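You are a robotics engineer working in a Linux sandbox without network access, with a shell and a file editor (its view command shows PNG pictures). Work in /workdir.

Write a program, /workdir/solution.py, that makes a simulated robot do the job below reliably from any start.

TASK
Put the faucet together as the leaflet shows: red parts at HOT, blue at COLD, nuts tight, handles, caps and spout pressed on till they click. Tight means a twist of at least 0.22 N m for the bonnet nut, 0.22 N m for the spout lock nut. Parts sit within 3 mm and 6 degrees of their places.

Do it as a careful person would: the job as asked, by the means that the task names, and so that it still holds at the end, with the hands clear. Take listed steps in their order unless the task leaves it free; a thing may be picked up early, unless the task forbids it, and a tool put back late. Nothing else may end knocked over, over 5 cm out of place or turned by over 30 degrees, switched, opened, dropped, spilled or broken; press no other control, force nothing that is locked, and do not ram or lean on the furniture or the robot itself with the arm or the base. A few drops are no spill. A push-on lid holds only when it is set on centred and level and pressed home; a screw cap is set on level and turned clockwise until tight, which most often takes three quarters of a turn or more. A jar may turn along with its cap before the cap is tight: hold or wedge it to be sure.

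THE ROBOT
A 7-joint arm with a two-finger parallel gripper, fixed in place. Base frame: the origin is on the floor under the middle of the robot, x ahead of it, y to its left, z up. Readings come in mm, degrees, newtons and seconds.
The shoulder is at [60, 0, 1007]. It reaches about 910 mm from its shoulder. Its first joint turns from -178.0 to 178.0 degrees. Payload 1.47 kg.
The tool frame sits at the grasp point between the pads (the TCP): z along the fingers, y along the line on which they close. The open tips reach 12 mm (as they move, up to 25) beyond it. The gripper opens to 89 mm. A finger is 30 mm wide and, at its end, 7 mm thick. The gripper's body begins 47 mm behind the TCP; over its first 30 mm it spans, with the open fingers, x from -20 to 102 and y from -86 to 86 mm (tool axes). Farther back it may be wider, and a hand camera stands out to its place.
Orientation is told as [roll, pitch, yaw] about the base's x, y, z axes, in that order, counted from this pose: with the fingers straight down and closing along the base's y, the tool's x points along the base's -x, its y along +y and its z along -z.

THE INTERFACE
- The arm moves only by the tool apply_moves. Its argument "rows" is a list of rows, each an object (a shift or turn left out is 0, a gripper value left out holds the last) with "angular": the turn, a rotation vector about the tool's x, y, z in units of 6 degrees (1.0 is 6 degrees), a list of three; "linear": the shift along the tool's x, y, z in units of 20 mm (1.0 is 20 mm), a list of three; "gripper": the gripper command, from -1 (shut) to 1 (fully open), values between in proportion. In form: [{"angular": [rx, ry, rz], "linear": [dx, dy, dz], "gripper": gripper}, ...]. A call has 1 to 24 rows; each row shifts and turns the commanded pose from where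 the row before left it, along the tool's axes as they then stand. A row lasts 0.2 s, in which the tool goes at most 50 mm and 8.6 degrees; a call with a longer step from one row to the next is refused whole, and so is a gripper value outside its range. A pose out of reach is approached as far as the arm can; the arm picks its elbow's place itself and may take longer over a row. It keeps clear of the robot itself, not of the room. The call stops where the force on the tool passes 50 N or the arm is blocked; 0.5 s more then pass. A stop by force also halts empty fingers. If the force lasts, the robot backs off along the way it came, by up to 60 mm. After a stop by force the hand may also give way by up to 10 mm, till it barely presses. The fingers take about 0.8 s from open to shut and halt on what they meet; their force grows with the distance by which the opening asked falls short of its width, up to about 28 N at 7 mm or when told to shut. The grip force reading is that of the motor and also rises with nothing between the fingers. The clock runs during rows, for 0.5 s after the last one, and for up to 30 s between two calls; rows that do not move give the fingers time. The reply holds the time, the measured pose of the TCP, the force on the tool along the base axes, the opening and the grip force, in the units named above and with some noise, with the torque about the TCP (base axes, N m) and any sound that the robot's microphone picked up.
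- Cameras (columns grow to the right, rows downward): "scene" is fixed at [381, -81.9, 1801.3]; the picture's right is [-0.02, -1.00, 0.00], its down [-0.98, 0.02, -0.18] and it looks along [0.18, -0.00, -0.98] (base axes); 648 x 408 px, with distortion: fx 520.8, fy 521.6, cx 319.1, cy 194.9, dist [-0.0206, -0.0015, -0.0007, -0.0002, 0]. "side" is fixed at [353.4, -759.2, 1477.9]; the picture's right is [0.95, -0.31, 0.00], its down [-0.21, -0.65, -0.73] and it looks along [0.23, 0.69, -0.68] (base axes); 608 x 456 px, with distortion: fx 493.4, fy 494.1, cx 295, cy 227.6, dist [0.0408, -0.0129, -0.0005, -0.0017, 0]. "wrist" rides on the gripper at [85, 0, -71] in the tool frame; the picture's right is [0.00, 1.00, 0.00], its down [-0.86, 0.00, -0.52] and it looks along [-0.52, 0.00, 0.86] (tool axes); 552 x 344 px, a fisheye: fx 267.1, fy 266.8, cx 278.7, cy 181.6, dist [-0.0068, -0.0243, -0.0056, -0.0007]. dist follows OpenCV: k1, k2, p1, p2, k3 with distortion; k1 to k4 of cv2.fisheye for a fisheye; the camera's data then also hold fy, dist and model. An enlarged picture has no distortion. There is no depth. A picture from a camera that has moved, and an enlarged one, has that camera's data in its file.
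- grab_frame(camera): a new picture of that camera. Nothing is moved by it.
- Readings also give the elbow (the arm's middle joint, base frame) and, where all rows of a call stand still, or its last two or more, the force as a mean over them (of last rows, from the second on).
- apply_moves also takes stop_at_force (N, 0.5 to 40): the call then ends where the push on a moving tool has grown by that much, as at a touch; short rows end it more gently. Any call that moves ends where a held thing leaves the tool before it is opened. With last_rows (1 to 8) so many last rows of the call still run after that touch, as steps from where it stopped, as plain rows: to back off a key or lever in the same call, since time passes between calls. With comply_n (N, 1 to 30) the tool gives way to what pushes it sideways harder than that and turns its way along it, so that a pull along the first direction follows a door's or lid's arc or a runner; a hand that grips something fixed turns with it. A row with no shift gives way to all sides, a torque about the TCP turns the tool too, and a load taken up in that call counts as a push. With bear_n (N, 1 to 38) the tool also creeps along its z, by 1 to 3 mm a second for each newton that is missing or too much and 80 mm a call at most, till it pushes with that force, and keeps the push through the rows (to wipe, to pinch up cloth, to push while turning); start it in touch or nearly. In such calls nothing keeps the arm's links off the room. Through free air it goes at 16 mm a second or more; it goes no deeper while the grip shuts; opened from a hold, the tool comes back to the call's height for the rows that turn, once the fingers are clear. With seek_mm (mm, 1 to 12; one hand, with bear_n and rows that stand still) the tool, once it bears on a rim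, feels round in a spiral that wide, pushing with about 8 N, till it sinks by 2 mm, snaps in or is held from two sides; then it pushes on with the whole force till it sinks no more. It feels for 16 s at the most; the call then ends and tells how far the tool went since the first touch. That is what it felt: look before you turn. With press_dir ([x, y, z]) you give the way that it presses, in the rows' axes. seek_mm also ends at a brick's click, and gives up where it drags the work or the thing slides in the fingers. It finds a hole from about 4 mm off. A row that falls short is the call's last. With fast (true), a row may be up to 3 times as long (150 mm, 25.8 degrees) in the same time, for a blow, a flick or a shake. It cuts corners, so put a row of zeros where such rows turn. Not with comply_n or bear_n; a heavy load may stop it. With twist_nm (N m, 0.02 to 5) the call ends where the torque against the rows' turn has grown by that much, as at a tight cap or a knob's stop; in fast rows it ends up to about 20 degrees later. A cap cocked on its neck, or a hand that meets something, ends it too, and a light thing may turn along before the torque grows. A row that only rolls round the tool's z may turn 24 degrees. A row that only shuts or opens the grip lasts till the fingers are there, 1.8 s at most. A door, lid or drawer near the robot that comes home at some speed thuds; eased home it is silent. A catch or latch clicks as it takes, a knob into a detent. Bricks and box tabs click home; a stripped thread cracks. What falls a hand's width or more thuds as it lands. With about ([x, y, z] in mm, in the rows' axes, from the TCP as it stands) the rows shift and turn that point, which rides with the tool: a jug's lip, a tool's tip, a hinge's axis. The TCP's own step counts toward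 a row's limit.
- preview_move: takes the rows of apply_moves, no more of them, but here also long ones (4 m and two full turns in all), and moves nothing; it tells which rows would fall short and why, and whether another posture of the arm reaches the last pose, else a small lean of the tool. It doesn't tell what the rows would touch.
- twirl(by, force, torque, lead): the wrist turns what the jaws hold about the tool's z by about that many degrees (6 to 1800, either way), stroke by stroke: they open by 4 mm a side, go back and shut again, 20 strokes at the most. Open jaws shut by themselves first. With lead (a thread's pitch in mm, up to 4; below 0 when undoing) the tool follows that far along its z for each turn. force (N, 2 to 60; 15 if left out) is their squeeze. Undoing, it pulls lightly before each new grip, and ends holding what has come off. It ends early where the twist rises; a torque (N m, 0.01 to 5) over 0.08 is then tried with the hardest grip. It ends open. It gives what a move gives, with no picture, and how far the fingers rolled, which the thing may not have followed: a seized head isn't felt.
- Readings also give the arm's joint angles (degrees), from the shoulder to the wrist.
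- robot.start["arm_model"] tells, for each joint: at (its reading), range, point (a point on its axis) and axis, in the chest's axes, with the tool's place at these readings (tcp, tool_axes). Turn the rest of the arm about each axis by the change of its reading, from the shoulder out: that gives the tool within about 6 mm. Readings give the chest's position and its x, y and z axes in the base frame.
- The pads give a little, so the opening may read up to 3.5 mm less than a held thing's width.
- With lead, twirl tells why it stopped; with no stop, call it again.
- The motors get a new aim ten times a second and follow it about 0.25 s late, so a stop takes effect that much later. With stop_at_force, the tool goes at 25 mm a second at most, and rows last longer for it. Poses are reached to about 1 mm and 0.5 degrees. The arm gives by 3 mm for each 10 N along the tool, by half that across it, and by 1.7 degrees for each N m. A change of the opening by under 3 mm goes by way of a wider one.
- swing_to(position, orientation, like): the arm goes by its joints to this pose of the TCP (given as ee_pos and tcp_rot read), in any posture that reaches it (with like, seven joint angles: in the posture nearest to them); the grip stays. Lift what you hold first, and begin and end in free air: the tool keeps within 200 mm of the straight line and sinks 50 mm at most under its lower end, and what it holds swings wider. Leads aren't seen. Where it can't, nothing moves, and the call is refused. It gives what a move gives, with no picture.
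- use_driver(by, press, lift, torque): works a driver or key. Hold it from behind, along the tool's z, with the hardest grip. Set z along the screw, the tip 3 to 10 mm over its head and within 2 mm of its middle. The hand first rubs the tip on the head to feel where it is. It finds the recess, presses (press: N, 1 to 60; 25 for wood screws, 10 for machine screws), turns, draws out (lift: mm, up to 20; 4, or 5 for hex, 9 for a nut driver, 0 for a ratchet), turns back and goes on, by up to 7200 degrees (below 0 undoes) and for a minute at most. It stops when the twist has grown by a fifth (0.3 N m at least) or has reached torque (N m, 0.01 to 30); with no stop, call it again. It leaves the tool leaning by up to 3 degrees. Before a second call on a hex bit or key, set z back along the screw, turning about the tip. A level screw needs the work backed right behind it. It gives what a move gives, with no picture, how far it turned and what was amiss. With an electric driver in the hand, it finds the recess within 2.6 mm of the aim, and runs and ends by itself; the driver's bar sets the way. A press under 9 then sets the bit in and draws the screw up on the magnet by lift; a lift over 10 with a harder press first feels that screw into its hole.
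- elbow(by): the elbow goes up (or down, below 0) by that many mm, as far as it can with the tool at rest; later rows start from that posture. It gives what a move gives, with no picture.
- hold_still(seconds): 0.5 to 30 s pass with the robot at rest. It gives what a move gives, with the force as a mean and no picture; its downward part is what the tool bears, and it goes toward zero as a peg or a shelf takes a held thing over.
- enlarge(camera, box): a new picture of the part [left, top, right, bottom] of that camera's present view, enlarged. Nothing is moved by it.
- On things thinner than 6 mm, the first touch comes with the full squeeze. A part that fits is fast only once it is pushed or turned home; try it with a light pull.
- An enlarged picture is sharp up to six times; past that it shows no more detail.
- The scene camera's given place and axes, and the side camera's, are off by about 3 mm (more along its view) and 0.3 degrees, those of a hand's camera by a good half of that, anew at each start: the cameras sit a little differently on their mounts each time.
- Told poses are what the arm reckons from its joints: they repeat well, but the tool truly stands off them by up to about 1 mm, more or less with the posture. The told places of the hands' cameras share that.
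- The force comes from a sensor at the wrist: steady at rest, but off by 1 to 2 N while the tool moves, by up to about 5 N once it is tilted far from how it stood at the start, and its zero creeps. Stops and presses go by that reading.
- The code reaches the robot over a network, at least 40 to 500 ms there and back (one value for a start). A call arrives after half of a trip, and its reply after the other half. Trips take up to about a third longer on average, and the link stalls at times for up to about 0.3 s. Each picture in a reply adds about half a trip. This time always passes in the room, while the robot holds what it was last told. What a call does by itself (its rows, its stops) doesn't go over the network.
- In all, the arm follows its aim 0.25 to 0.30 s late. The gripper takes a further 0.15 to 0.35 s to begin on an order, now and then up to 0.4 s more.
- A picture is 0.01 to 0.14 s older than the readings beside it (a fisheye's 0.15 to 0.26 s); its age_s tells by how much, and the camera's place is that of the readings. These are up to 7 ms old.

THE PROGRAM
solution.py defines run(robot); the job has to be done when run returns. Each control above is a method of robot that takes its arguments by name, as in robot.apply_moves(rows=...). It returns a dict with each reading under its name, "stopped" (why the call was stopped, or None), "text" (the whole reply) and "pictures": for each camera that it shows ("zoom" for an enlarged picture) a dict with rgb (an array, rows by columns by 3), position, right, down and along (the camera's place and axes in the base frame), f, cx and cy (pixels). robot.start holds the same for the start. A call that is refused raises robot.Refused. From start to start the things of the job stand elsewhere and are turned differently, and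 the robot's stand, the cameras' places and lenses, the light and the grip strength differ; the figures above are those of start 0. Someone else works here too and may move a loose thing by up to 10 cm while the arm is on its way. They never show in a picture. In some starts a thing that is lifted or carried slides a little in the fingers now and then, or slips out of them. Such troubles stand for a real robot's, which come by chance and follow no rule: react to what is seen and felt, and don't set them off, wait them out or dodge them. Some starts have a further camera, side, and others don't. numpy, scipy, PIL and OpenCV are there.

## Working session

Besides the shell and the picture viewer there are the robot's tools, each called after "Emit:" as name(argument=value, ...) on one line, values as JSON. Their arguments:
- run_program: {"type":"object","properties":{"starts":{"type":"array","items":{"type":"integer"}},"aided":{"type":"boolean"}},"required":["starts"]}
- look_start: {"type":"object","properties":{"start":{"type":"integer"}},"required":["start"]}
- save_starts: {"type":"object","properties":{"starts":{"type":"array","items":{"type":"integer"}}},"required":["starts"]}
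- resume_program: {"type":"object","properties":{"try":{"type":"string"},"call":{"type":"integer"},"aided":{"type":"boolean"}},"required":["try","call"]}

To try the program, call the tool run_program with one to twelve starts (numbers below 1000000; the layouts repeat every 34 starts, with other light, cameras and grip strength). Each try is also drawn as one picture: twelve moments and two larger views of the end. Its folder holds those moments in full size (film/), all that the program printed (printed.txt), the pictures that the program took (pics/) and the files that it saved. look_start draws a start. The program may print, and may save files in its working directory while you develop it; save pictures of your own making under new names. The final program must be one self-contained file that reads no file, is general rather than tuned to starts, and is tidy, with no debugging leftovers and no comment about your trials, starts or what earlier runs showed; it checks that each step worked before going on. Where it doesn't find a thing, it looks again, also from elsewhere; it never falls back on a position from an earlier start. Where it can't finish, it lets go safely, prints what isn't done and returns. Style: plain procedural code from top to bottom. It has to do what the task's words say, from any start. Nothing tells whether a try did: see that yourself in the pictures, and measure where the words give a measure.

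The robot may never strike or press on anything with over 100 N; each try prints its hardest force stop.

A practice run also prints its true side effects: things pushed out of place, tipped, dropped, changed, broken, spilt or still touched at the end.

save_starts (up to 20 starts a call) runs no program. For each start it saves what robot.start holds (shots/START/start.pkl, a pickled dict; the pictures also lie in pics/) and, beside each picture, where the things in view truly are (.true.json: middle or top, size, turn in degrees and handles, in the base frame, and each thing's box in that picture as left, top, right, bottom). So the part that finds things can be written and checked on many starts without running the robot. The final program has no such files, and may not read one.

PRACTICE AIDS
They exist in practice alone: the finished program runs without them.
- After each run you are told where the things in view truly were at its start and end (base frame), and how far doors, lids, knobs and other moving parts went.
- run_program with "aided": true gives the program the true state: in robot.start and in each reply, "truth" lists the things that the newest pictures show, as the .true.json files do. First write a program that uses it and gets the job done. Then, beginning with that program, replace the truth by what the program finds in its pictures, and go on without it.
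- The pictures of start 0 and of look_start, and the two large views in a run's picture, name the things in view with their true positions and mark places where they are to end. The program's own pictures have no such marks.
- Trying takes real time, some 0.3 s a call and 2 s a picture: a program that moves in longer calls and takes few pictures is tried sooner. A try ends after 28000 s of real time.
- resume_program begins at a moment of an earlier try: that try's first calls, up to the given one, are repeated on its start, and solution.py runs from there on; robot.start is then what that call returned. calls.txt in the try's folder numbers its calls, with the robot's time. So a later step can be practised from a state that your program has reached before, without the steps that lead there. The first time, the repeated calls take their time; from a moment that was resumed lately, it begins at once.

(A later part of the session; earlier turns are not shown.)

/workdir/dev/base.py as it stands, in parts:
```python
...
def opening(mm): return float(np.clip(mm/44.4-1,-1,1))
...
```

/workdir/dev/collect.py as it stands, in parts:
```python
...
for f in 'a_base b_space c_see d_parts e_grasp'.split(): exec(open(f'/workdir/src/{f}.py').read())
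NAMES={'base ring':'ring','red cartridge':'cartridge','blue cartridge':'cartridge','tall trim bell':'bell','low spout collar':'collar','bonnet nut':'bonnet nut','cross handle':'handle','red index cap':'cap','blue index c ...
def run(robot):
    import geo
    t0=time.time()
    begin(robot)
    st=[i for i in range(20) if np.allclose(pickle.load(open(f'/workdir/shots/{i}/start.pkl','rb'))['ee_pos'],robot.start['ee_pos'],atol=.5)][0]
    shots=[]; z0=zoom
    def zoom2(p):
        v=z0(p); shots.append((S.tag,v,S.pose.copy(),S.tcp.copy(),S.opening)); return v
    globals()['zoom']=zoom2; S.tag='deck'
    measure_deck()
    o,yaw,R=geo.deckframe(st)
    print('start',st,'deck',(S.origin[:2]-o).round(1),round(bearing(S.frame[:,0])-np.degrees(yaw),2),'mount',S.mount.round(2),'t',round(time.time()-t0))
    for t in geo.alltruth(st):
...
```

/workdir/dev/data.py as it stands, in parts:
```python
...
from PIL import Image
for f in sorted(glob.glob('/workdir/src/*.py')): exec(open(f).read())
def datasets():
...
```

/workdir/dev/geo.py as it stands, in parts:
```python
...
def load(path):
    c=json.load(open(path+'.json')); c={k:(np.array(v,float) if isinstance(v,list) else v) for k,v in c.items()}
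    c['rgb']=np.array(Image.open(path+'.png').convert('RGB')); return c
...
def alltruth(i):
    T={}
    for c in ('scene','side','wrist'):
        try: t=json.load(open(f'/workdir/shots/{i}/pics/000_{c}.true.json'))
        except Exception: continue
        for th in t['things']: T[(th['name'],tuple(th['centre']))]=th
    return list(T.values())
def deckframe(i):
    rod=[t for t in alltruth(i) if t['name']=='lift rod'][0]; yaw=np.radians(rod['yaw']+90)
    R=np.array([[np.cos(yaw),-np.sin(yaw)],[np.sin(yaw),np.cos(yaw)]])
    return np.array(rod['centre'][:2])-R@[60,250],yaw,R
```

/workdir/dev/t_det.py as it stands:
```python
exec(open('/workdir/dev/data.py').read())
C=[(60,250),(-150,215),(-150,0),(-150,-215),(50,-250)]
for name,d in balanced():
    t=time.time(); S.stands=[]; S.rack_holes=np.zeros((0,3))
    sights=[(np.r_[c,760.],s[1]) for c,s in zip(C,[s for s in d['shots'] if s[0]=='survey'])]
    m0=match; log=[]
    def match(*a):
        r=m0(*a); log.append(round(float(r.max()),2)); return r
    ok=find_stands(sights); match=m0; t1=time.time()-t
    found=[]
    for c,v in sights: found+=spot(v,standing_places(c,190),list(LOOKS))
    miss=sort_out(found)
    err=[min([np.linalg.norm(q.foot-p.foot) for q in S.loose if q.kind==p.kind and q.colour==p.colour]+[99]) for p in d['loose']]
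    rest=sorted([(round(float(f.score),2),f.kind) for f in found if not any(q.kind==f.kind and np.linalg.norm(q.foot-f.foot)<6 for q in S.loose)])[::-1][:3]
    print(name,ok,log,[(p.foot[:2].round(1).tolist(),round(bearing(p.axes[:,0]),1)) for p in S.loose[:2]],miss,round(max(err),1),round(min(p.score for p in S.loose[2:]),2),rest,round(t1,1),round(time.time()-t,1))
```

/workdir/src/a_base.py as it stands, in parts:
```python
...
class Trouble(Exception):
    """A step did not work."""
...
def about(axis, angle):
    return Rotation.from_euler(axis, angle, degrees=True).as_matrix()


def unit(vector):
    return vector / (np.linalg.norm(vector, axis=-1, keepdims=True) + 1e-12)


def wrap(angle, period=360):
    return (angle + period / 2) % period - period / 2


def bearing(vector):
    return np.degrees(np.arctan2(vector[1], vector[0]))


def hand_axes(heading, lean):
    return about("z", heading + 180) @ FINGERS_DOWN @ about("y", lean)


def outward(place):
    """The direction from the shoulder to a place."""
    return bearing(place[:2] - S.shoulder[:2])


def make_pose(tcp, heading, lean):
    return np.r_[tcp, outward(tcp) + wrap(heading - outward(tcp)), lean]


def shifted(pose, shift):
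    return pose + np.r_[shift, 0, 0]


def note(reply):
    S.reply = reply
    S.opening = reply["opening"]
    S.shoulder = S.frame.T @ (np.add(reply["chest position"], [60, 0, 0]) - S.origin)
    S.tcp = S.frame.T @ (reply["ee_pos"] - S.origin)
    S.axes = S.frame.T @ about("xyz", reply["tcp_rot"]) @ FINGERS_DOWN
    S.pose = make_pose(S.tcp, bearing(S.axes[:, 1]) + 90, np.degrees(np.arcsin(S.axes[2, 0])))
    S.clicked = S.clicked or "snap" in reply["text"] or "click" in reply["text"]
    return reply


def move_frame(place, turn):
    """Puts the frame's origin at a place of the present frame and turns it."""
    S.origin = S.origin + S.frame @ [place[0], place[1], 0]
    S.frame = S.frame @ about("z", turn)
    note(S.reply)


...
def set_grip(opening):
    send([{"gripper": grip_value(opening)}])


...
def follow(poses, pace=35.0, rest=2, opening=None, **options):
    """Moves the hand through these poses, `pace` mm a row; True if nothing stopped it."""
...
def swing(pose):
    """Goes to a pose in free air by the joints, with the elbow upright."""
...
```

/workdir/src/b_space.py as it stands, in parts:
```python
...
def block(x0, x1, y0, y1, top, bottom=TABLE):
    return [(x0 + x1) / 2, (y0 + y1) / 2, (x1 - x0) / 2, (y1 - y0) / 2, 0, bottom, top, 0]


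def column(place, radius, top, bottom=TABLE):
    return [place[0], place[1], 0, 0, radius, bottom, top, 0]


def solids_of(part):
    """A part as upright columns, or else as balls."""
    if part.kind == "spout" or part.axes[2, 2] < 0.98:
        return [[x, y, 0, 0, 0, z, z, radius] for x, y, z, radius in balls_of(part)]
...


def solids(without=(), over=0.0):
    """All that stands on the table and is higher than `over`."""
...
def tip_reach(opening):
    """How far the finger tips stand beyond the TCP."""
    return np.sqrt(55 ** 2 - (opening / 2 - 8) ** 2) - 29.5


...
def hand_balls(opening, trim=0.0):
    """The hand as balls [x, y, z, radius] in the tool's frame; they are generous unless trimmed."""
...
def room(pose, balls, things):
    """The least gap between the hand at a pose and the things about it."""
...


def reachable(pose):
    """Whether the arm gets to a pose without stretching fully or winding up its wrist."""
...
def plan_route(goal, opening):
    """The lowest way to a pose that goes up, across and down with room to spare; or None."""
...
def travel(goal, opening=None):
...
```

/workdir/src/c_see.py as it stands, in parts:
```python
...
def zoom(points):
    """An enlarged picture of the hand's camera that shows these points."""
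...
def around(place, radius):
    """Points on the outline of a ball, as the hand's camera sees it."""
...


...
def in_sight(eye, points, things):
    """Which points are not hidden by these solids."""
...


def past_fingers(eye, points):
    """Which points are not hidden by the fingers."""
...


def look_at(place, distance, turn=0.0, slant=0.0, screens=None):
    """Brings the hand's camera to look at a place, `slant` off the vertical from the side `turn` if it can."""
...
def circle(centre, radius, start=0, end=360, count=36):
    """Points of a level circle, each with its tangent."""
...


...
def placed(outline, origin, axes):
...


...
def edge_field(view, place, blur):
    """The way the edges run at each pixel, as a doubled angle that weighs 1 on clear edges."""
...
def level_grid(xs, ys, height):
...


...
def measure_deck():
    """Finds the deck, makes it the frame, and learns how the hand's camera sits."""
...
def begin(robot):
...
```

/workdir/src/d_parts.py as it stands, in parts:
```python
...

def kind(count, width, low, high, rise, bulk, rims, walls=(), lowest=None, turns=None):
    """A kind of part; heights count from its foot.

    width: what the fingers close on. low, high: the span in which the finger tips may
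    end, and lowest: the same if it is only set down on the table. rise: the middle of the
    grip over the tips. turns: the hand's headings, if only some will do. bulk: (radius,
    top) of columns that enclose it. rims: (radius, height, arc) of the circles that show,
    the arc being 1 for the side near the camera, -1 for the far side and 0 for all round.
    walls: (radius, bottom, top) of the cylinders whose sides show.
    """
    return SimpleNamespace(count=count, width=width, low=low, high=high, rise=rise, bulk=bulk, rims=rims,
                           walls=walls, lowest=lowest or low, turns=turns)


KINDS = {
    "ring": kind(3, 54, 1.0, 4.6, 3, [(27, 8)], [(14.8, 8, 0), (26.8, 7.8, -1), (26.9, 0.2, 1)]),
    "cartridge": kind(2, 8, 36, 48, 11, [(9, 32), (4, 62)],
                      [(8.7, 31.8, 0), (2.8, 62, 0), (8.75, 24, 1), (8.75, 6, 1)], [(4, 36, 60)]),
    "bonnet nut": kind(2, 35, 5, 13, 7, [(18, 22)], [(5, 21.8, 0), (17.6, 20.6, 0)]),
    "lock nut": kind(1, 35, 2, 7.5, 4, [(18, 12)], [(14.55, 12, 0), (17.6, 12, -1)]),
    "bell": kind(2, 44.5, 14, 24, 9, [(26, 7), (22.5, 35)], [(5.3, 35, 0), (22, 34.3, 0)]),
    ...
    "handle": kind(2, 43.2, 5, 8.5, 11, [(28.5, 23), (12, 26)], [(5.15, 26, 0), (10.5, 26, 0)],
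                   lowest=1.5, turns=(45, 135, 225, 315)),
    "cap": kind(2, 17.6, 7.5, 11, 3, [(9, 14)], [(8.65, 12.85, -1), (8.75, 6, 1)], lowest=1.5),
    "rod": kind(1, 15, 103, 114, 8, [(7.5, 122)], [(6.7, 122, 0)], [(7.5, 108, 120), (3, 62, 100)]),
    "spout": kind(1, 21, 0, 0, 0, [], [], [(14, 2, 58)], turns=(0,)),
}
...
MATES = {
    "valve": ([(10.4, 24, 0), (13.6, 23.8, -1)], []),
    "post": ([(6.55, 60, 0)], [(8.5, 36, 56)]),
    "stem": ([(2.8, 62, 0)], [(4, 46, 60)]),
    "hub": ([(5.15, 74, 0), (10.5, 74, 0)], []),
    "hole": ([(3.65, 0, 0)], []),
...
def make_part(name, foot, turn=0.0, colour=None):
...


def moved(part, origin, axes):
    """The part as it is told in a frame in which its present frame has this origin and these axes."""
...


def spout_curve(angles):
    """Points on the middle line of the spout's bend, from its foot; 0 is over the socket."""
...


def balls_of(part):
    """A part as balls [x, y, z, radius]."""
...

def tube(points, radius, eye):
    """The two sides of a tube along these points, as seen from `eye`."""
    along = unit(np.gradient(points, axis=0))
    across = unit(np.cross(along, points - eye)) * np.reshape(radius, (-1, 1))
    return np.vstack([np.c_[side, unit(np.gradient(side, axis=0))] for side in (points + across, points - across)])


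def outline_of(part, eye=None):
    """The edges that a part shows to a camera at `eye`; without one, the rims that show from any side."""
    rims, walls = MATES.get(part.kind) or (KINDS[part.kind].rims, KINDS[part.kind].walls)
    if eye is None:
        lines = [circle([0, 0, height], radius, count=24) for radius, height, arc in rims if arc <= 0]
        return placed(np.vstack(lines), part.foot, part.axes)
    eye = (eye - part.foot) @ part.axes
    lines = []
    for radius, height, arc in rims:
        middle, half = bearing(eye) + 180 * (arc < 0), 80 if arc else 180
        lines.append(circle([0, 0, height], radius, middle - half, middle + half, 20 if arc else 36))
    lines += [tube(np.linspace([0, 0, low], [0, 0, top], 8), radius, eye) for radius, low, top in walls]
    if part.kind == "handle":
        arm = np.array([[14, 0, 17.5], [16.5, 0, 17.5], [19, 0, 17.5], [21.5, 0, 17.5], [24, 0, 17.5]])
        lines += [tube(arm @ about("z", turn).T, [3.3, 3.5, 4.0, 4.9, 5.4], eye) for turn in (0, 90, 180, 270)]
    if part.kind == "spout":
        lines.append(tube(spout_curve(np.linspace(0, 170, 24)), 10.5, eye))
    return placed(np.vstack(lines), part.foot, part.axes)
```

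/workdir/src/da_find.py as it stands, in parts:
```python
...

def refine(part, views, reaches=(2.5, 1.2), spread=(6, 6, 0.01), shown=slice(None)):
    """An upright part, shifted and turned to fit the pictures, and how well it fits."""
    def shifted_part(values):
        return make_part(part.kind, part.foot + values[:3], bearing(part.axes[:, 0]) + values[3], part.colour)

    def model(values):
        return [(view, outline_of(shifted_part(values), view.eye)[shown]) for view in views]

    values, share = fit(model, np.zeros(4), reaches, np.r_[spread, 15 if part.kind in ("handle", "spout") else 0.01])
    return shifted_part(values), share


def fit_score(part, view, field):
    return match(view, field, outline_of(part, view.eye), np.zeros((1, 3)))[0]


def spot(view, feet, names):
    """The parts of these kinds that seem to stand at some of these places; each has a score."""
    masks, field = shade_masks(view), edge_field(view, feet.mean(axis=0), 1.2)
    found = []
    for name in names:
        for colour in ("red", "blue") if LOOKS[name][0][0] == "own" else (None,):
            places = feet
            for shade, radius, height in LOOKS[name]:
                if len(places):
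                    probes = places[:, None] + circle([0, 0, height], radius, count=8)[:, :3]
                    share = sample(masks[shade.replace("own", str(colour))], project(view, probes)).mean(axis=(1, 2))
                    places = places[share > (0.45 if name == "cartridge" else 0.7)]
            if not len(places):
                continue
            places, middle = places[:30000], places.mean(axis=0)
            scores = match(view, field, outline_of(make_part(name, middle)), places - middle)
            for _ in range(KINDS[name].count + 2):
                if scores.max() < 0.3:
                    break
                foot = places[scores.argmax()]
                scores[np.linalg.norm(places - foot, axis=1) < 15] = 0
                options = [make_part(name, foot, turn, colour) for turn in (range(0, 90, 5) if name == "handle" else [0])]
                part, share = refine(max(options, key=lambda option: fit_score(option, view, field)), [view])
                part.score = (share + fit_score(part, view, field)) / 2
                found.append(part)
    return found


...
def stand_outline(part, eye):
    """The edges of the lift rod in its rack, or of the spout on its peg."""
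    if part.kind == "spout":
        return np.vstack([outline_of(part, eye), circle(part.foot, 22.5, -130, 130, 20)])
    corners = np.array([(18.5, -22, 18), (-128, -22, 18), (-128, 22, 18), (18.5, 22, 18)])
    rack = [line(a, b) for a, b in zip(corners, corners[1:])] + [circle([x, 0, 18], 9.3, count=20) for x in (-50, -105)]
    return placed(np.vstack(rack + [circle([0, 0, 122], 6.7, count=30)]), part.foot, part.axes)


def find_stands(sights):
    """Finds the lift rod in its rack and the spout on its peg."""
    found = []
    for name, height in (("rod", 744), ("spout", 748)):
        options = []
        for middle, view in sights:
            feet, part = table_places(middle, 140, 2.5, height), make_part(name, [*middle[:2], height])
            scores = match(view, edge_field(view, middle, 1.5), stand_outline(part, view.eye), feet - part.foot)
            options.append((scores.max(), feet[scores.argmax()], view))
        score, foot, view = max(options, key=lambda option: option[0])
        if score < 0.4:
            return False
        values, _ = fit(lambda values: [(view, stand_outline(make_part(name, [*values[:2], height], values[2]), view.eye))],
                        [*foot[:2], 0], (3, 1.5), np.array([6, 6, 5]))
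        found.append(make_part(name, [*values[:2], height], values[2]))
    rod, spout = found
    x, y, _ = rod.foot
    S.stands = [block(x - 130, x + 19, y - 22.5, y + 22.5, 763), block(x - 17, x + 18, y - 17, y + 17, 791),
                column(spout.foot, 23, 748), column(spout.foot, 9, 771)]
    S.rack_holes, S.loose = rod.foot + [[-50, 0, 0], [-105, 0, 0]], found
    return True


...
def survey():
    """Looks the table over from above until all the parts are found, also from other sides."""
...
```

View /workdir/pics/m.png

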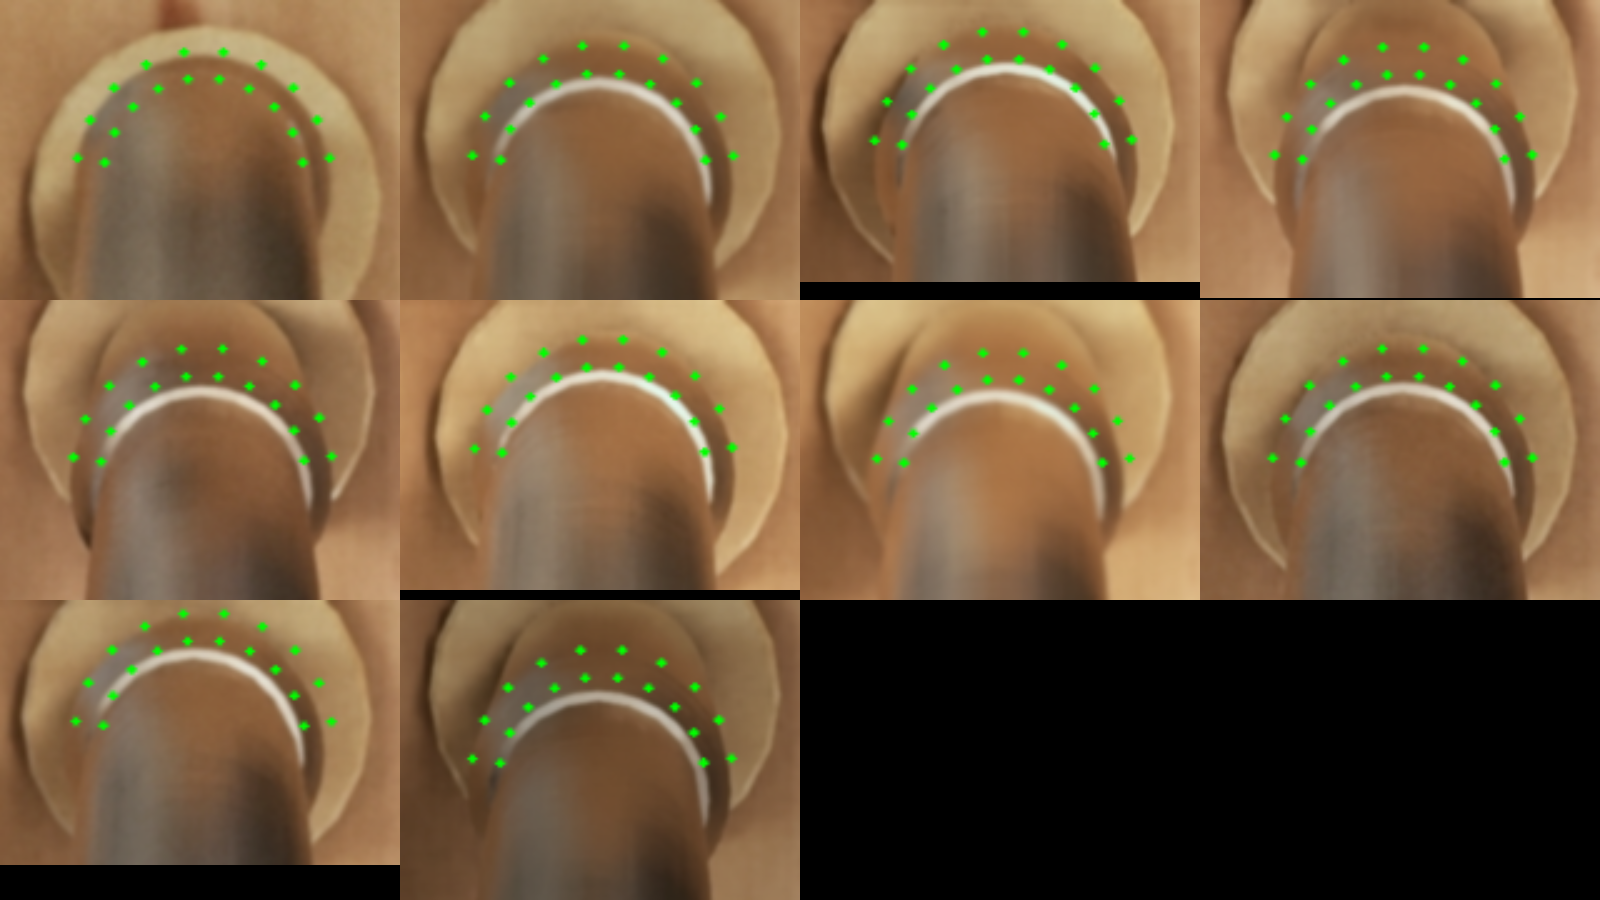

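```bash
cd /workdir && python3 - <<'E'
def sub(f,a,b):
    s=open(f).read(); assert a in s,(f,a); open(f,'w').write(s.replace(a,b))
def between(f,a,b,new):
    s=open(f).read(); i=s.index(a); j=s.index(b,i); open(f,'w').write(s[:i]+new+s[j:])
f='src/d_parts.py'
between(f,'def tube(','def outline_of','''def tube(points, radius, eye):
    """The two sides of a tube along these points as seen from `eye`, but for where it is seen end on."""
    across = np.cross(unit(np.gradient(points, axis=0)), unit(points - eye))
    sides = [points + sign * unit(across) * np.reshape(radius, (-1, 1)) for sign in (1, -1)]
    return np.vstack([np.c_[side, unit(np.gradient(side, axis=0))][np.linalg.norm(across, axis=1) > 0.35] for side in sides])


''')
sub(f,'''        lines.append(tube(spout_curve(np.linspace(0, 170, 24)), 10.5, eye))''','''        lines += [tube(spout_curve(np.linspace(0, 170, 24)), 10.5, eye), circle([0, 0, 64], 11.3, -70, 70, 16)]''')
f='src/da_find.py'
between(f,'def refine(','def fit_score','''def nudged(part, shift, turn, pivot):
    """The part turned by a rotation vector about a pivot, and shifted."""
    rotation = Rotation.from_rotvec(turn, degrees=True).as_matrix()
    return moved(part, pivot + shift - rotation @ pivot, rotation)


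def refine(part, view, outline, spread=None, reaches=(2.5, 1.2), axes=np.eye(3), pivot=None):
    """The part, moved so that its outline fits a picture, and how well it fits.

    `spread` tells how far it may be off along and about the axes; without it, the part stands on a level.
    """
    spread = np.array(spread or (6, 6, 0, 0, 0, 15 if KINDS[part.kind].period else 0))
    freedom = np.eye(6)[spread > 0]
    own = placed(outline, -part.foot @ part.axes, part.axes.T)

    def fitted(values):
        shift, turn = (values @ freedom).reshape(2, 3) @ axes.T
        return nudged(part, shift, turn, part.foot if pivot is None else pivot)

    def model(values):
        there = fitted(values)
        return [(view, placed(own, there.foot, there.axes))]

    values, share = fit(model, np.zeros(len(freedom)), reaches, freedom @ spread)
    return fitted(values), share


''')
sub(f,'''                part, share = refine(max(options, key=lambda option: fit_score(option, view, field)), [view])
''','''                part = max(options, key=lambda option: fit_score(option, view, field))
                part, share = refine(part, view, outline_of(part, view.eye))
''')
sub(f,'circle(part.foot, 22.5, -130, 130, 20)','circle(part.foot, 23.9, -125, 125, 40)')
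between(f,'        values, _ = fit(lambda','    rod, spout = found','''        part = make_part(name, foot)
        found.append(refine(part, view, stand_outline(part, view.eye))[0])
''')
sub(f,'column(spout.foot, 23, 748)','column(spout.foot, 24, 748)')
f='src/d_parts.py'
sub(f,'lowest=None, turns=None):','lowest=None, period=None):')
sub(f,'''turns: the hand's headings, if only some will do. bulk''','''period: the turn after which it looks the same, if it is not round. bulk''')
sub(f,'turns=turns)','period=period)')
sub(f,'turns=(45, 135, 225, 315)','period=90')
sub(f,'turns=(0,)','period=360')
E
cat > src/e_grasp.py <<'E'
# ---------------------------------------------------------------- choosing a grasp

def grasp_pose(part, way):
    """The pose in which the fingers hold an upright part in this way; or None.

    The way tells the hand's heading from the part's own, its lean, how far off the pads'
    middle the part is, and how high over the part's foot the finger tips end.
    """
    spec, heading = KINDS[part.kind], bearing(part.axes[:, 0]) + way.turn
    axes = hand_axes(heading, way.lean)
    if part.kind == "spout":
        touch = part.foot + part.axes @ spout_curve([20 + way.lean])[0]
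        return make_pose(touch - axes @ [0, 0, tip_reach(way.width) - 16], heading, way.lean)
    edge = way.side - spec.rise * np.tan(np.radians(way.lean))
    height = way.low + (16 + edge * np.sign(way.lean)) * abs(np.sin(np.radians(way.lean)))
    if height > spec.high or abs(edge) > 11:
        return None
    return make_pose(part.foot + height * UP - axes @ [edge, 0, tip_reach(way.width)], heading, way.lean)


def ways_to_hold(part, for_seat, fine):
    spec = KINDS[part.kind]
    turns, sides = np.arange(0, 360, 7.5 if fine else 15), (0, -5, 5, -9, 9) if fine else (0, -8, 8)
    leans = range(-30, 56, 6) if fine else (0, 12, -12, 22, -22, 32, 42, 52)
    if part.kind == "handle":
        turns, sides, leans = range(45, 405, 90 if for_seat else 45), (0,), range(-24, 25 if for_seat else 49, 6)
    if part.kind == "spout":
        turns, sides, leans = (0,), (0,), range(24, 56, 6)
    for turn, lean, side in product(turns, leans, sides):
        by_arm_ends = part.kind == "handle" and turn % 90 == 0
        yield SimpleNamespace(turn=turn, lean=lean, side=side, width=56 if by_arm_ends else spec.width,
                              low=spec.low if for_seat else spec.lowest)


def in_hand(part, pose):
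    """The part in the tool's frame, for the hand at a pose."""
    axes = hand_axes(*pose[3:])
    return moved(part, -axes.T @ pose[:3], axes.T)


def holding_pose(held, foot, heading):
    """The pose that stands a held part upright with its foot at a place."""
    lean = np.degrees(np.arctan2(held.axes[0, 2], -held.axes[2, 2]))
    return make_pose(foot - hand_axes(heading, lean) @ held.foot, heading, lean)


def lane_is_free(pose, lane, balls, things, gap):
    """Whether the hand keeps a gap on its way from a pose along a lane, whose end must be well clear."""
    return reachable(pose) and reachable(shifted(pose, lane)) and all(
        room(shifted(pose, share * lane), balls, things) > gap + 8 * (share == 1) for share in (0, 1, 0.15, 0.3, 0.5, 0.75))


def grasps(part, for_seat, without=()):
    """The ways to take a part that have room, the better ones first; each has its lane and its opening."""
    things = solids([part, *without], over=part.foot[2] + 1)
    rise = {"spout": 48, "rod": 68}.get(part.kind, max(68 - KINDS[part.kind].low, 40))
    for slack, gap, trim in ((14, 5, 0), (8, 1.5, 0), (6, 0.8, 4)):
        options = [(way, grasp_pose(part, way)) for way in ways_to_hold(part, for_seat, fine=trim > 0)]
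        options = [(way, pose) for way, pose in options if pose is not None and reachable(pose)]
        options.sort(key=lambda option: abs(option[0].lean) / 4 + abs(option[0].side) / 2
                     + abs(option[1][3] - outward(option[1])) / 100 + abs(option[1][3] - S.pose[3]) / 300)
        hands = {width: hand_balls(width + slack, trim) for width in {way.width for way, _ in options}}
        for way, pose in options:
            balls, along = hands[way.width], hand_axes(*pose[3:])[:, 2]
            if room(pose, balls, things) < gap:
                continue
            lanes = [(rise * UP, balls)]
            if way.lean and part.kind not in ("rod", "spout"):
                lanes.append((along * rise / along[2], np.vstack([balls, balls_of(in_hand(part, pose))])))
            for lane, bulk in lanes:
                if lane_is_free(pose, lane, bulk, things, gap):
                    yield SimpleNamespace(**vars(way), pose=pose, lane=lane, opening=way.width + slack)
                    break


def seat_heading(held, width, foot, rise, liked):
    """The heading, near the liked one from outward, in which the hand can lower a held part onto a place; or None."""
    period, things = KINDS[held.kind].period, solids(over=foot[2] + 1)
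    headings = outward(foot) + liked + np.arange(0, 360, 15)
    if period:
        lean = holding_pose(held, foot, 0)[4]
        headings = np.arange(0, 360, period) - bearing(hand_axes(0, lean) @ held.axes[:, 0])
    poses = sorted((holding_pose(held, foot, heading) for heading in headings),
                   key=lambda pose: abs(pose[3] - outward(pose) - liked))
    for gap, trim in ((2.5, 0), (0.5, 4)):
        balls = hand_balls(width + 8, trim)
        for pose in poses:
            if lane_is_free(pose, rise * UP, balls, things, gap):
                return pose[3]
    return None


def seat_of(step):
    """Where the foot of a step's part comes to rest, and how far over that it is looked at."""
    mate_top = DECK + MATES[step.mate][0][0][1]
    return np.r_[step.place, step.seat], (max(mate_top + 45, 880) if step.kind != "spout" else mate_top + 20) - step.seat


def choose_grasp(part, step=None):
    """A grasp that the hand can get to, and that will also do for a step's seat if one is given; or None."""
    will_seat, blocked = {}, 0
    for grasp in grasps(part, for_seat=step is not None):
        if step:
            key = grasp.lean, grasp.side
            if key not in will_seat:
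                will_seat[key] = seat_heading(in_hand(part, grasp.pose), grasp.width, *seat_of(step), 0) is not None
            if not will_seat[key]:
                continue
        if plan_route(shifted(grasp.pose, grasp.lane), grasp.opening):
            return grasp
        blocked += 1
        if blocked > 8:
            break
    return None


E
cat > src/f_handle.py <<'E'
# ---------------------------------------------------------------- taking and setting down

def held_part():
    """The held part where it is now."""
    return moved(S.held, S.tcp, S.axes)


def picture_of(*parts, margin=12):
    return zoom(np.vstack([around(ball[:3], margin + ball[3]) for part in parts for ball in balls_of(part)]))


def search_near(part, view, outline, span):
    """The part shifted on its level to where its outline matches a picture best."""
    shifts = level_grid(*[np.arange(-span, span + 0.1, 1.0)] * 2, 0).reshape(-1, 3)
    scores = match(view, edge_field(view, part.foot, 0.8), outline, shifts) - np.linalg.norm(shifts, axis=1) / 200
    shift = shifts[scores.argmax()]
    return moved(part, shift, np.eye(3)), placed(outline, shift, np.eye(3))


def look_closely(part):
    """Measures anew where a loose part stands."""
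    screens, top = solids([part]), part.foot + balls_of(moved(part, -part.foot, np.eye(3)))[:, 2].max() * UP
    if in_sight(S.tcp + S.axes @ S.lens.eye, circle(top, 6, count=8)[:, :3], screens).mean() < 0.7:
        look_at(top, 200, screens=screens)
    view = picture_of(part, margin=16)
    outline = stand_outline(part, view.eye) if part.kind == "spout" else outline_of(part, view.eye)
    outline = outline[in_sight(view.eye, outline[:, :3], solids([part], over=part.foot[2] + 5)) & past_fingers(view.eye, outline[:, :3])]
    if len(outline) < 15:
        raise Trouble(f"the {part.kind} is hidden")
    seen, outline = search_near(part, view, outline, 5)
    seen, share = refine(seen, view, outline, reaches=(1.5, 0.8))
    if share < 0.55:
        raise Trouble(f"the {part.kind} is not where it was")
    part.foot, part.axes = seen.foot, seen.axes


def check_hold():
    if abs(S.opening - S.width) > 4:
        raise Trouble(f"the {S.held.kind} is not in the fingers")


def pick(part, grasp):
    travel(shifted(grasp.pose, grasp.lane), grasp.opening)
    look_closely(part)
    pose = grasp_pose(part, grasp)
    hover = shifted(pose, grasp.lane)
    if np.linalg.norm(hover[:3] - S.tcp) > 12:
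        travel(hover, grasp.opening)
    S.way_out = [hover]
    if not (follow([hover], rest=1) and follow([shifted(pose, 4 * unit(grasp.lane))], 8, 1, stop_at_force=5)
            and follow([pose], 3, 1, stop_at_force=5)) and np.linalg.norm(pose[:3] - S.tcp) > 2:
        raise Trouble(f"something is in the way of the {part.kind}")
    before = S.pose
    set_grip(0)
    S.held, S.width = in_hand(part, before), grasp.width
    S.held.foot[1] = 0
    S.loose = [other for other in S.loose if other is not part]
    check_hold()
    if not follow([shifted(before, grasp.lane)], 12, 1, stop_at_force=12):
        raise Trouble(f"the {part.kind} could not be lifted")
    S.way_out = []
    check_hold()


def let_go(rise):
    """Opens the fingers and takes them up and away."""
    set_grip(S.width + 8)
    S.held, S.way_out = None, []
    follow([shifted(S.pose, rise * UP)], 12, stop_at_force=10)


def measure_hold(view):
    """Measures how the held part sits in the fingers."""
    part, pads = held_part(), S.tcp + (tip_reach(S.width) - KINDS[S.held.kind].rise) * S.axes[:, 2]
    outline = outline_of(part, view.eye)
    outline = outline[past_fingers(view.eye, outline[:, :3])]
    seen, share = refine(part, view, outline, (1.5, 0.5, 1, 0, 2, 0), (2, 1), S.axes, pads)
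    if share < 0.5:
        raise Trouble(f"the {part.kind} has shifted in the fingers")
    S.held = moved(seen, -S.axes.T @ S.tcp, S.axes.T)


def measure_mate(step, view):
    """Where the thing is that the held part goes on."""
    mate = make_part(step.mate, [*step.place, DECK])
    outline = outline_of(mate, view.eye)
    screens = np.float32(solids_of(held_part()))
    outline = outline[in_sight(view.eye, outline[:, :3], screens) & past_fingers(view.eye, outline[:, :3])]
    if len(outline) > 15:
        seen, share = refine(mate, view, outline, (1.5, 1.5, 0, 0, 0, 0), (1.8, 0.8))
        if share > 0.6 and np.linalg.norm(seen.foot - mate.foot) < 3:
            return seen.foot[:2]
    return mate.foot[:2]


def settle(pose):
    """Comes down the last bit to a pose in small steps, which take out the miss that is left."""
    follow([shifted(pose, 4 * UP)], 15, 1, stop_at_force=5)
    for height in (2, 1, 0.5, 0):
        miss = pose[:2] - S.tcp[:2]
        if height < 2 and np.hypot(*miss) < 0.25:
            break
        follow([np.r_[S.tcp[:2] + 0.8 * miss, pose[2] + height, pose[3:]]], rest=1)


def lower(height, force, pace=3):
    """Lowers the held part's foot to a height, or until it meets that force; gives how high over it it ends."""
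    follow([shifted(S.pose, (height - 4 - held_part().foot[2]) * UP)], pace, 0, stop_at_force=force)
    check_hold()
    return held_part().foot[2] - height


def feel_for_seat():
    note(S.robot.apply_moves(rows=[{}] * 4, bear_n=9, seek_mm=4, press_dir=(-S.axes[2]).tolist()))
    follow([shifted(S.pose, 3 * UP)])


def put_on(step):
    """Sets the held part on its seat, and presses it till it clicks if it should; gives where it is."""
    seat, rise = seat_of(step)
    heading = seat_heading(S.held, S.width, seat, rise, S.pose[3] - outward(S.pose))
    if heading is None:
        raise Trouble(f"no room to put the {step.kind} on")
    travel(holding_pose(S.held, seat + rise * UP, heading))
    for _ in range(3):
        check_hold()
        view = zoom(np.vstack([around(ball[:3], 9) for ball in balls_of(held_part())]
                              + [around(np.r_[step.place, DECK + MATES[step.mate][0][0][1]], 20)]))
        measure_hold(view)
        place = measure_mate(step, view)
        top = holding_pose(S.held, np.r_[place, step.seat + rise], heading)
        follow([top], rest=0)
        S.way_out, S.clicked = [top], False
        settle(holding_pose(S.held, np.r_[place, step.entry + 2], heading))
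        gap = lower(step.seat, 4)
        for effort in (lambda: lower(step.seat, 11, 1), feel_for_seat, lambda: lower(step.seat, 16, 1)):
            if not (S.clicked if step.clicks else gap < 2):
                effort()
                gap = lower(step.seat, 3, 1)
        if gap < 2.5 and (S.clicked or not step.clicks):
            return place
        follow([top], 8, stop_at_force=12)
    raise Trouble(f"the {step.kind} did not go on")


def turn_by_strokes(nut):
    """Screws a nut down with a leaning hand, where it is too far off for an upright one."""
    raise Trouble("far")


def tighten(step, place):
    """Screws a nut that rests on its thread down until it is tight."""
    nut = make_part(step.kind, np.r_[place, step.seat])
    way = SimpleNamespace(turn=outward(nut.foot), lean=0, side=0, width=S.width, low=KINDS[step.kind].low)
    while not reachable(grasp_pose(nut, way)):
        way.lean += 1
    pose = grasp_pose(nut, way)
    follow([np.r_[pose[:2], S.pose[2], pose[3:]]], opening=S.width + 14)
    S.way_out = [S.pose]
    settle(pose)
    for _ in range(5):
        reply = note(S.robot.twirl(by=900, force=15, torque=0.33, lead=1.5))
        if reply["stopped"]:
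            break
    follow([shifted(S.pose, 50 * UP)], 12, stop_at_force=10)
    S.way_out = []
    if "rose to the torque" not in str(reply["stopped"]):
        raise Trouble(f"the {step.kind} did not get tight")


def seated_part(step, place):
    """The step's part as it is seen on its seat, or None."""
    part = make_part(step.kind, np.r_[place, step.tight or step.seat], colour=step.colour)
    view = picture_of(part)
    outline = outline_of(part, view.eye)
    outline = outline[past_fingers(view.eye, outline[:, :3]) & in_sight(view.eye, outline[:, :3], solids(over=part.foot[2] + 9))]
    return refine(part, view, outline, (0.6, 0.6, 3, 0, 0, 5 if KINDS[step.kind].period else 0))


def set_aside(part):
    raise Trouble("staging")


def install(step):
    options = [part for part in S.loose if (part.kind, part.colour) == (step.kind, step.colour)]
    if not options:
        raise Trouble(f"the {step.kind} was not found")
    options.sort(key=lambda part: np.linalg.norm(part.foot[:2] - step.place))
    for part in options:
        grasp = choose_grasp(part, step)
        if grasp:
            break
    else:
        set_aside(options[0])
    pick(part, grasp)
    place = put_on(step)
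    let_go(45)
    if step.tight:
        tighten(step, place)
    seen, share = seated_part(step, place)
    S.fitted.append(make_part(step.kind, np.r_[place, step.tight or step.seat], colour=step.colour))


E
cat > src/g_run.py <<'E'
# ---------------------------------------------------------------- the job

def run(robot):
    begin(robot)
    measure_deck()
    survey()
    for step in STEPS:
        install(step)
    travel(make_pose(np.array([-170, 0, 1020.0]), outward(np.zeros(3)), 0))
E
python3 dev/t_det.py | cut -c1-190
cat > dev/mock.py <<'E'
import sys,pickle,time,glob; sys.path.insert(0,'/workdir/dev')
import geo
for f in sorted(glob.glob('/workdir/src/*.py')): exec(open(f).read())
np.set_printoptions(suppress=True,linewidth=200,precision=1)
NAMES={'base ring':'ring','red cartridge':'cartridge','blue cartridge':'cartridge','tall trim bell':'bell','low spout collar':'collar','bonnet nut':'bonnet nut','cross handle':'handle','red index cap':'cap','blue index cap':'cap','spout lock nut':'lock nut','lift rod':'rod'}
class Mock:
    def __init__(s,i):
        s.start=pickle.load(open(f'/workdir/shots/{i}/start.pkl','rb')); s.p=np.array(s.start['ee_pos']); s.R=about('xyz',s.start['tcp_rot'])@FINGERS_DOWN; s.o=88.8; s.rows=0
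    def rep(s): return {'opening':s.o,'chest position':[0,0,1007],'ee_pos':s.p.copy(),'tcp_rot':Rotation.from_matrix(s.R@FINGERS_DOWN).as_euler('xyz',degrees=True),'text':'','stopped':None}
    def hold_still(s,**k): return s.rep()
    def grab_frame(s,camera): return s.start
    def swing_to(s,position,orientation,like): s.p=np.array(position); s.R=about('xyz',orientation)@FINGERS_DOWN; return s.rep()
    def apply_moves(s,rows,**k):
        for r in rows:
            s.rows+=1; l=np.array(r.get('linear',[0,0,0]))*20; a=np.array(r.get('angular',[0,0,0]))*6
            assert np.linalg.norm(l)<=50 and np.linalg.norm(a)<=8.6
            s.p=s.p+s.R@l; s.R=s.R@Rotation.from_rotvec(a,degrees=True).as_matrix()
            if 'gripper' in r: s.o=(r['gripper']+1)*44.4
        return s.rep()
def setup(i):
    m=Mock(i); begin(m); o,yaw,R=geo.deckframe(i); move_frame(o,np.degrees(yaw))
    swing(make_pose(np.array([-150, 0, 1080.0]), outward(np.zeros(3)), 10))
    L=[]
    for t in geo.alltruth(i):
        if t['name'] in NAMES:
            c=S.frame.T@(np.array(t['centre'])-S.origin)
            L.append(make_part(NAMES[t['name']],[c[0],c[1],744 if t['name']=='lift rod' else 740],t['yaw']-bearing(S.frame[:,0]),t['name'].split()[0] if t['name'].split()[0] in('red','blue') else None))
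    L.append(make_part('spout',[55,-250,748])); S.loose=L; x,y=60,250
    S.stands=[block(x - 130, x + 19, y - 22.5, y + 22.5, 763), block(x - 17, x + 18, y - 17, y + 17, 791),column((55,-250),24,748),column((55,-250),9,771)]
    return m
E
cat > dev/t_plan.py <<'E'
exec(open('/workdir/dev/mock.py').read())
for i in (map(int,sys.argv[1:]) if sys.argv[1:] else range(20)):
    m=setup(i); out=[]; t0=time.time()
    for st in STEPS:
        t=time.time()
        opts=sorted([p for p in S.loose if (p.kind,p.colour)==(st.kind,st.colour)],key=lambda p:np.linalg.norm(p.foot[:2]-st.place))
        if not opts: out.append(f'unseen {st.kind}'); S.fitted.append(make_part(st.kind,[*st.place,st.tight or st.seat])); continue
        for p in opts:
            g=choose_grasp(p,st)
            if g: break
        else:
            for p in opts:
                g2=choose_grasp(p)
                if g2: break
            out.append(f'{"STAGE" if g2 else "STUCK"} {st.title} {p.foot[:2]} {g2.pose[3:] if g2 else ""}')
        S.loose=[q for q in S.loose if q is not p]
        if g:
            travel(shifted(g.pose,g.lane),g.opening); S.held=in_hand(p,g.pose); seat,rise=seat_of(st)
            h=seat_heading(S.held,g.width,seat,rise,S.pose[3]-outward(S.pose))
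            try: travel(holding_pose(S.held,seat+rise*UP,h))
            except Trouble: out.append(f'NOWAY {st.title} {p.foot[:2]} {g.pose}')
            S.held=None
            if g.opening<g.width+7 or abs(g.lean)>25 and p.kind!='spout' or time.time()-t>2: out.append(f'{p.kind} {p.foot[:2]} {g.pose[3:]} s{g.side} +{g.opening-g.width:.0f} {time.time()-t:.1f}s')
        S.fitted.append(make_part(st.kind,[*st.place,st.tight or st.seat]))
    print(i,round(time.time()-t0),' | '.join(out))
E
python3 dev/t_plan.py
```

```text
017_start1 True [0.88, 0.32, 0.39, 0.42, 0.3, 0.44, 0.37, 0.52, 0.45, 0.67] [([60.3, 250.2], np.float64(0.0)), ([52.8, -249.5], np.float64(-0.2))] [] 3.8 0.76 [(0.73, 'collar'), (0.64, 'bell
017_start8 True [0.83, 0.35, 0.37, 0.36, 0.28, 0.43, 0.45, 0.4, 0.52, 0.8] [([61.5, 250.6], np.float64(0.0)), ([54.4, -250.3], np.float64(-0.7))] [] 3.9 0.72 [(0.79, 'cap'), (0.76, 'collar')
018_start0 True [0.84, 0.42, 0.34, 0.43, 0.25, 0.46, 0.47, 0.53, 0.48, 0.8] [([58.8, 250.1], np.float64(0.0)), ([56.0, -249.8], np.float64(0.1))] [] 3.0 0.77 [(0.7, 'collar'), (0.66, 'lock n
018_start13 True [0.87, 0.38, 0.32, 0.29, 0.26, 0.43, 0.5, 0.49, 0.38, 0.76] [([59.3, 250.3], np.float64(0.0)), ([55.9, -249.5], np.float64(-0.1))] [] 2.4 0.72 [(0.73, 'collar'), (0.64, 'cap
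018_start14 True [0.83, 0.28, 0.33, 0.28, 0.42, 0.52, 0.4, 0.46, 0.46, 0.78] [([60.9, 249.9], np.float64(0.0)), ([54.2, -250.1], np.float64(-0.4))] [] 2.8 0.77 [(0.73, 'cap'), (0.72, 'collar
018_start18 True [0.86, 0.33, 0.28, 0.31, 0.34, 0.48, 0.5, 0.61, 0.49, 0.8] [([59.8, 250.3], np.float64(0.0)), ([55.5, -250.0], np.float64(-0.3))] [] 2.0 0.72 [(0.77, 'cap'), (0.7, 'collar')
018_start3 True [0.86, 0.32, 0.42, 0.43, 0.28, 0.44, 0.39, 0.51, 0.44, 0.8] [([60.1, 250.0], np.float64(0.0)), ([54.7, -249.9], np.float64(-0.7))] [] 2.2 0.68 [(0.78, 'cap'), (0.76, 'collar'
018_start5 True [0.83, 0.32, 0.32, 0.3, 0.3, 0.45, 0.47, 0.57, 0.52, 0.68] [([61.5, 249.5], np.float64(0.0)), ([52.9, -249.5], np.float64(-0.1))] [] 2.2 0.66 [(0.84, 'cap'), (0.77, 'collar')
018_start6 True [0.87, 0.4, 0.4, 0.36, 0.26, 0.42, 0.4, 0.53, 0.44, 0.75] [([59.6, 249.8], np.float64(0.0)), ([56.3, -249.8], np.float64(-0.3))] [] 2.5 0.75 [(0.76, 'collar'), (0.72, 'collar
018_start7 True [0.84, 0.35, 0.29, 0.33, 0.3, 0.39, 0.45, 0.54, 0.31, 0.81] [([60.1, 250.1], np.float64(0.0)), ([55.3, -249.7], np.float64(-0.3))] [] 1.7 0.71 [(0.79, 'collar'), (0.79, 'cap'
0 1 cartridge [ 60. 286.] [-36.  32.] s8 +8 0.1s
1 1 
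2 1 
3 1 
4 1 
5 1 cap [-63.7  75.3] [-0. 32.] s-8 +8 0.2s
6 1 STAGE blue cap at COLD [ -60.2 -110.6] [-7. 42.]
7 1 
8 1 bell [192.2 263.4] [-38.  52.] s8 +8 0.2s
9 1 
10 1 
11 1 
12 1 handle [ -9.3 182.1] [111. -12.] s0 +6 0.1s
13 1 cap [-75.1 107.9] [ 2. 32.] s-8 +14 0.1s
14 2 ring [ -11.4 -187.7] [87.5  0. ] s-9 +6 0.4s | bell [138.5 264.8] [-17.5  12. ] s0 +6 0.6s | handle [-45.4 188.5] [132.   0.] s0 +6 0.0s
15 1 
16 1 
17 1 
18 2 STUCK blue cap at COLD [ -53.8 -134. ] 
19 1 handle [ -97.  -206.8] [53. 12.] s0 +6 0.0s
```

```bash
cd /workdir && python3 - <<'E'
import pickle
s=pickle.load(open('shots/18/start.pkl','rb'))
m=s['arm_model']
print(type(m), m.keys() if isinstance(m,dict) else len(m))
print(m)
E
grep -h "joints allow" -r runs/*/printed.txt | head -5 | cut -c1-600
```

```text
<class 'dict'> dict_keys(['at', 'range', 'point', 'axis', 'slides', 'tcp', 'tool_axes'])
{'at': [-45.04, -11.74, 19.5, 111.78, 3.95, 79.3, 153.27], 'range': [[-175.0, 175.0], [-116.0, 118.0], [-175.0, 175.0], [-3.0, 181.0], [-175.0, 175.0], [-95.0, 178.0], [-175.0, 175.0]], 'point': [[60.0, 0.0, 0.0], [60.0, 0.0, 0.0], [17.9, 42.2, 286.9], [64.5, 20.3, 296.9], [380.5, -132.3, 309.5], [380.5, -132.3, 309.5], [448.5, -166.5, 212.5]], 'axis': [[0.0, 0.0, 1.0], [0.7076, 0.7066, 0.0], [-0.1438, 0.144, 0.9791], [0.4361, 0.8973, -0.0679], [0.8783, -0.4408, -0.1852], [0.4485, 0.8938, -0.0003], [0.0003, -0.0005, -1.0]], 'slides': [False, False, False, False, False, False, False], 'tcp': [448.5, -166.5, 62.7], 'tool_axes': [[-1.0, -0.0013, -0.0003], [-0.0013, 1.0, -0.0005], [0.0003, -0.0005, -1.0]]}
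go | clock: 1.8; ee_pos: [479.5, -249.9, 949.5]; tcp_rot: [-0.1, 0.1, -18.1]; ft_force: [0.2, 0.1, 0.1]; ft_torque: [-0.02, 0.04, -0.01]; opening: 88.8; finger_force: 0.1; joint angles: [75.0, -48.6, -84.6, 110.8, -49.3, 80.4, -157.6]; elbow: [54.8, -222.9, 1205.0]; joints allow a turn about the tool's z of: [360.0, -20.0]; chest position: [0.0, 0.1, 1007.1]; chest axes: [[1.0, 0.0, 0.0], [0.0, 1.0, 0.0], [0.0, 0.0, 1.0]] | stopped None []
grip 1 | clock: 2.7; ee_pos: [479.5, -249.6, 949.7]; tcp_rot: [-0.2, -0.2, -18.1]; ft_force: [0.1, 0.0, 0.0]; mean force: [0.08, -0.01, 0.04]; ft_torque: [-0.01, 0.02, -0.01]; opening: 88.8; finger_force: 0.0; joint angles: [74.8, -48.6, -84.4, 111.1, -49.5, 80.2, -157.5]; elbow: [54.0, -222.1, 1205.0]; joints allow a turn about the tool's z of: [360.0, -20.0]; chest position: [0.0, 0.1, 1007.1]; chest axes: [[1.0, 0.0, 0.0], [0.0, 1.0, 0.0], [0.0, 0.0, 1.0]] | stopped None []
grip 0.4 | clock: 4.6; ee_pos: [479.5, -249.6, 949.7]; tcp_rot: [-0.2, -0.2, -18.1]; ft_force: [0.1, 0.0, 0.0]; mean force: [0.1, 0.01, 0.03]; ft_torque: [-0.01, 0.03, 0.0]; opening: 62.0; finger_force: 0.2; joint angles: [74.8, -48.6, -84.4, 111.1, -49.5, 80.2, -157.5]; elbow: [54.0, -222.1, 1205.0]; joints allow a turn about the tool's z of: [360.0, -20.0]; chest position: [0.0, 0.1, 1007.1]; chest axes: [[1.0, 0.0, 0.0], [0.0, 1.0, 0.0], [0.0, 0.0, 1.0]] | stopped None []
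grip -0.2 | clock: 6.5; ee_pos: [479.5, -249.6, 949.7]; tcp_rot: [-0.2, -0.2, -18.1]; ft_force: [0.1, 0.0, 0.0]; mean force: [0.12, 0.01, 0.03]; ft_torque: [0.0, 0.03, -0.01]; opening: 36.0; finger_force: 0.0; joint angles: [74.8, -48.6, -84.4, 111.1, -49.5, 80.2, -157.5]; elbow: [54.0, -222.1, 1205.0]; joints allow a turn about the tool's z of: [360.0, -20.0]; chest position: [0.0, 0.1, 1007.1]; chest axes: [[1.0, 0.0, 0.0], [0.0, 1.0, 0.0], [0.0, 0.0, 1.0]] | stopped None []
grip -1 | clock: 8.4; ee_pos: [479.5, -249.6, 949.7]; tcp_rot: [-0.2, -0.2, -18.1]; ft_force: [0.2, 0.0, 0.0]; mean force: [0.15, -0.03, 0.03]; ft_torque: [0.0, 0.04, -0.01]; opening: 0.0; finger_force: 23.1; joint angles: [74.8, -48.6, -84.4, 111.1, -49.5, 80.2, -157.5]; elbow: [54.0, -222.1, 1205.0]; joints allow a turn about the tool's z of: [360.0, -20.0]; chest position: [0.0, 0.1, 1007.1]; chest axes: [[1.0, 0.0, 0.0], [0.0, 1.0, 0.0], [0.0, 0.0, 1.0]] | stopped None []
```

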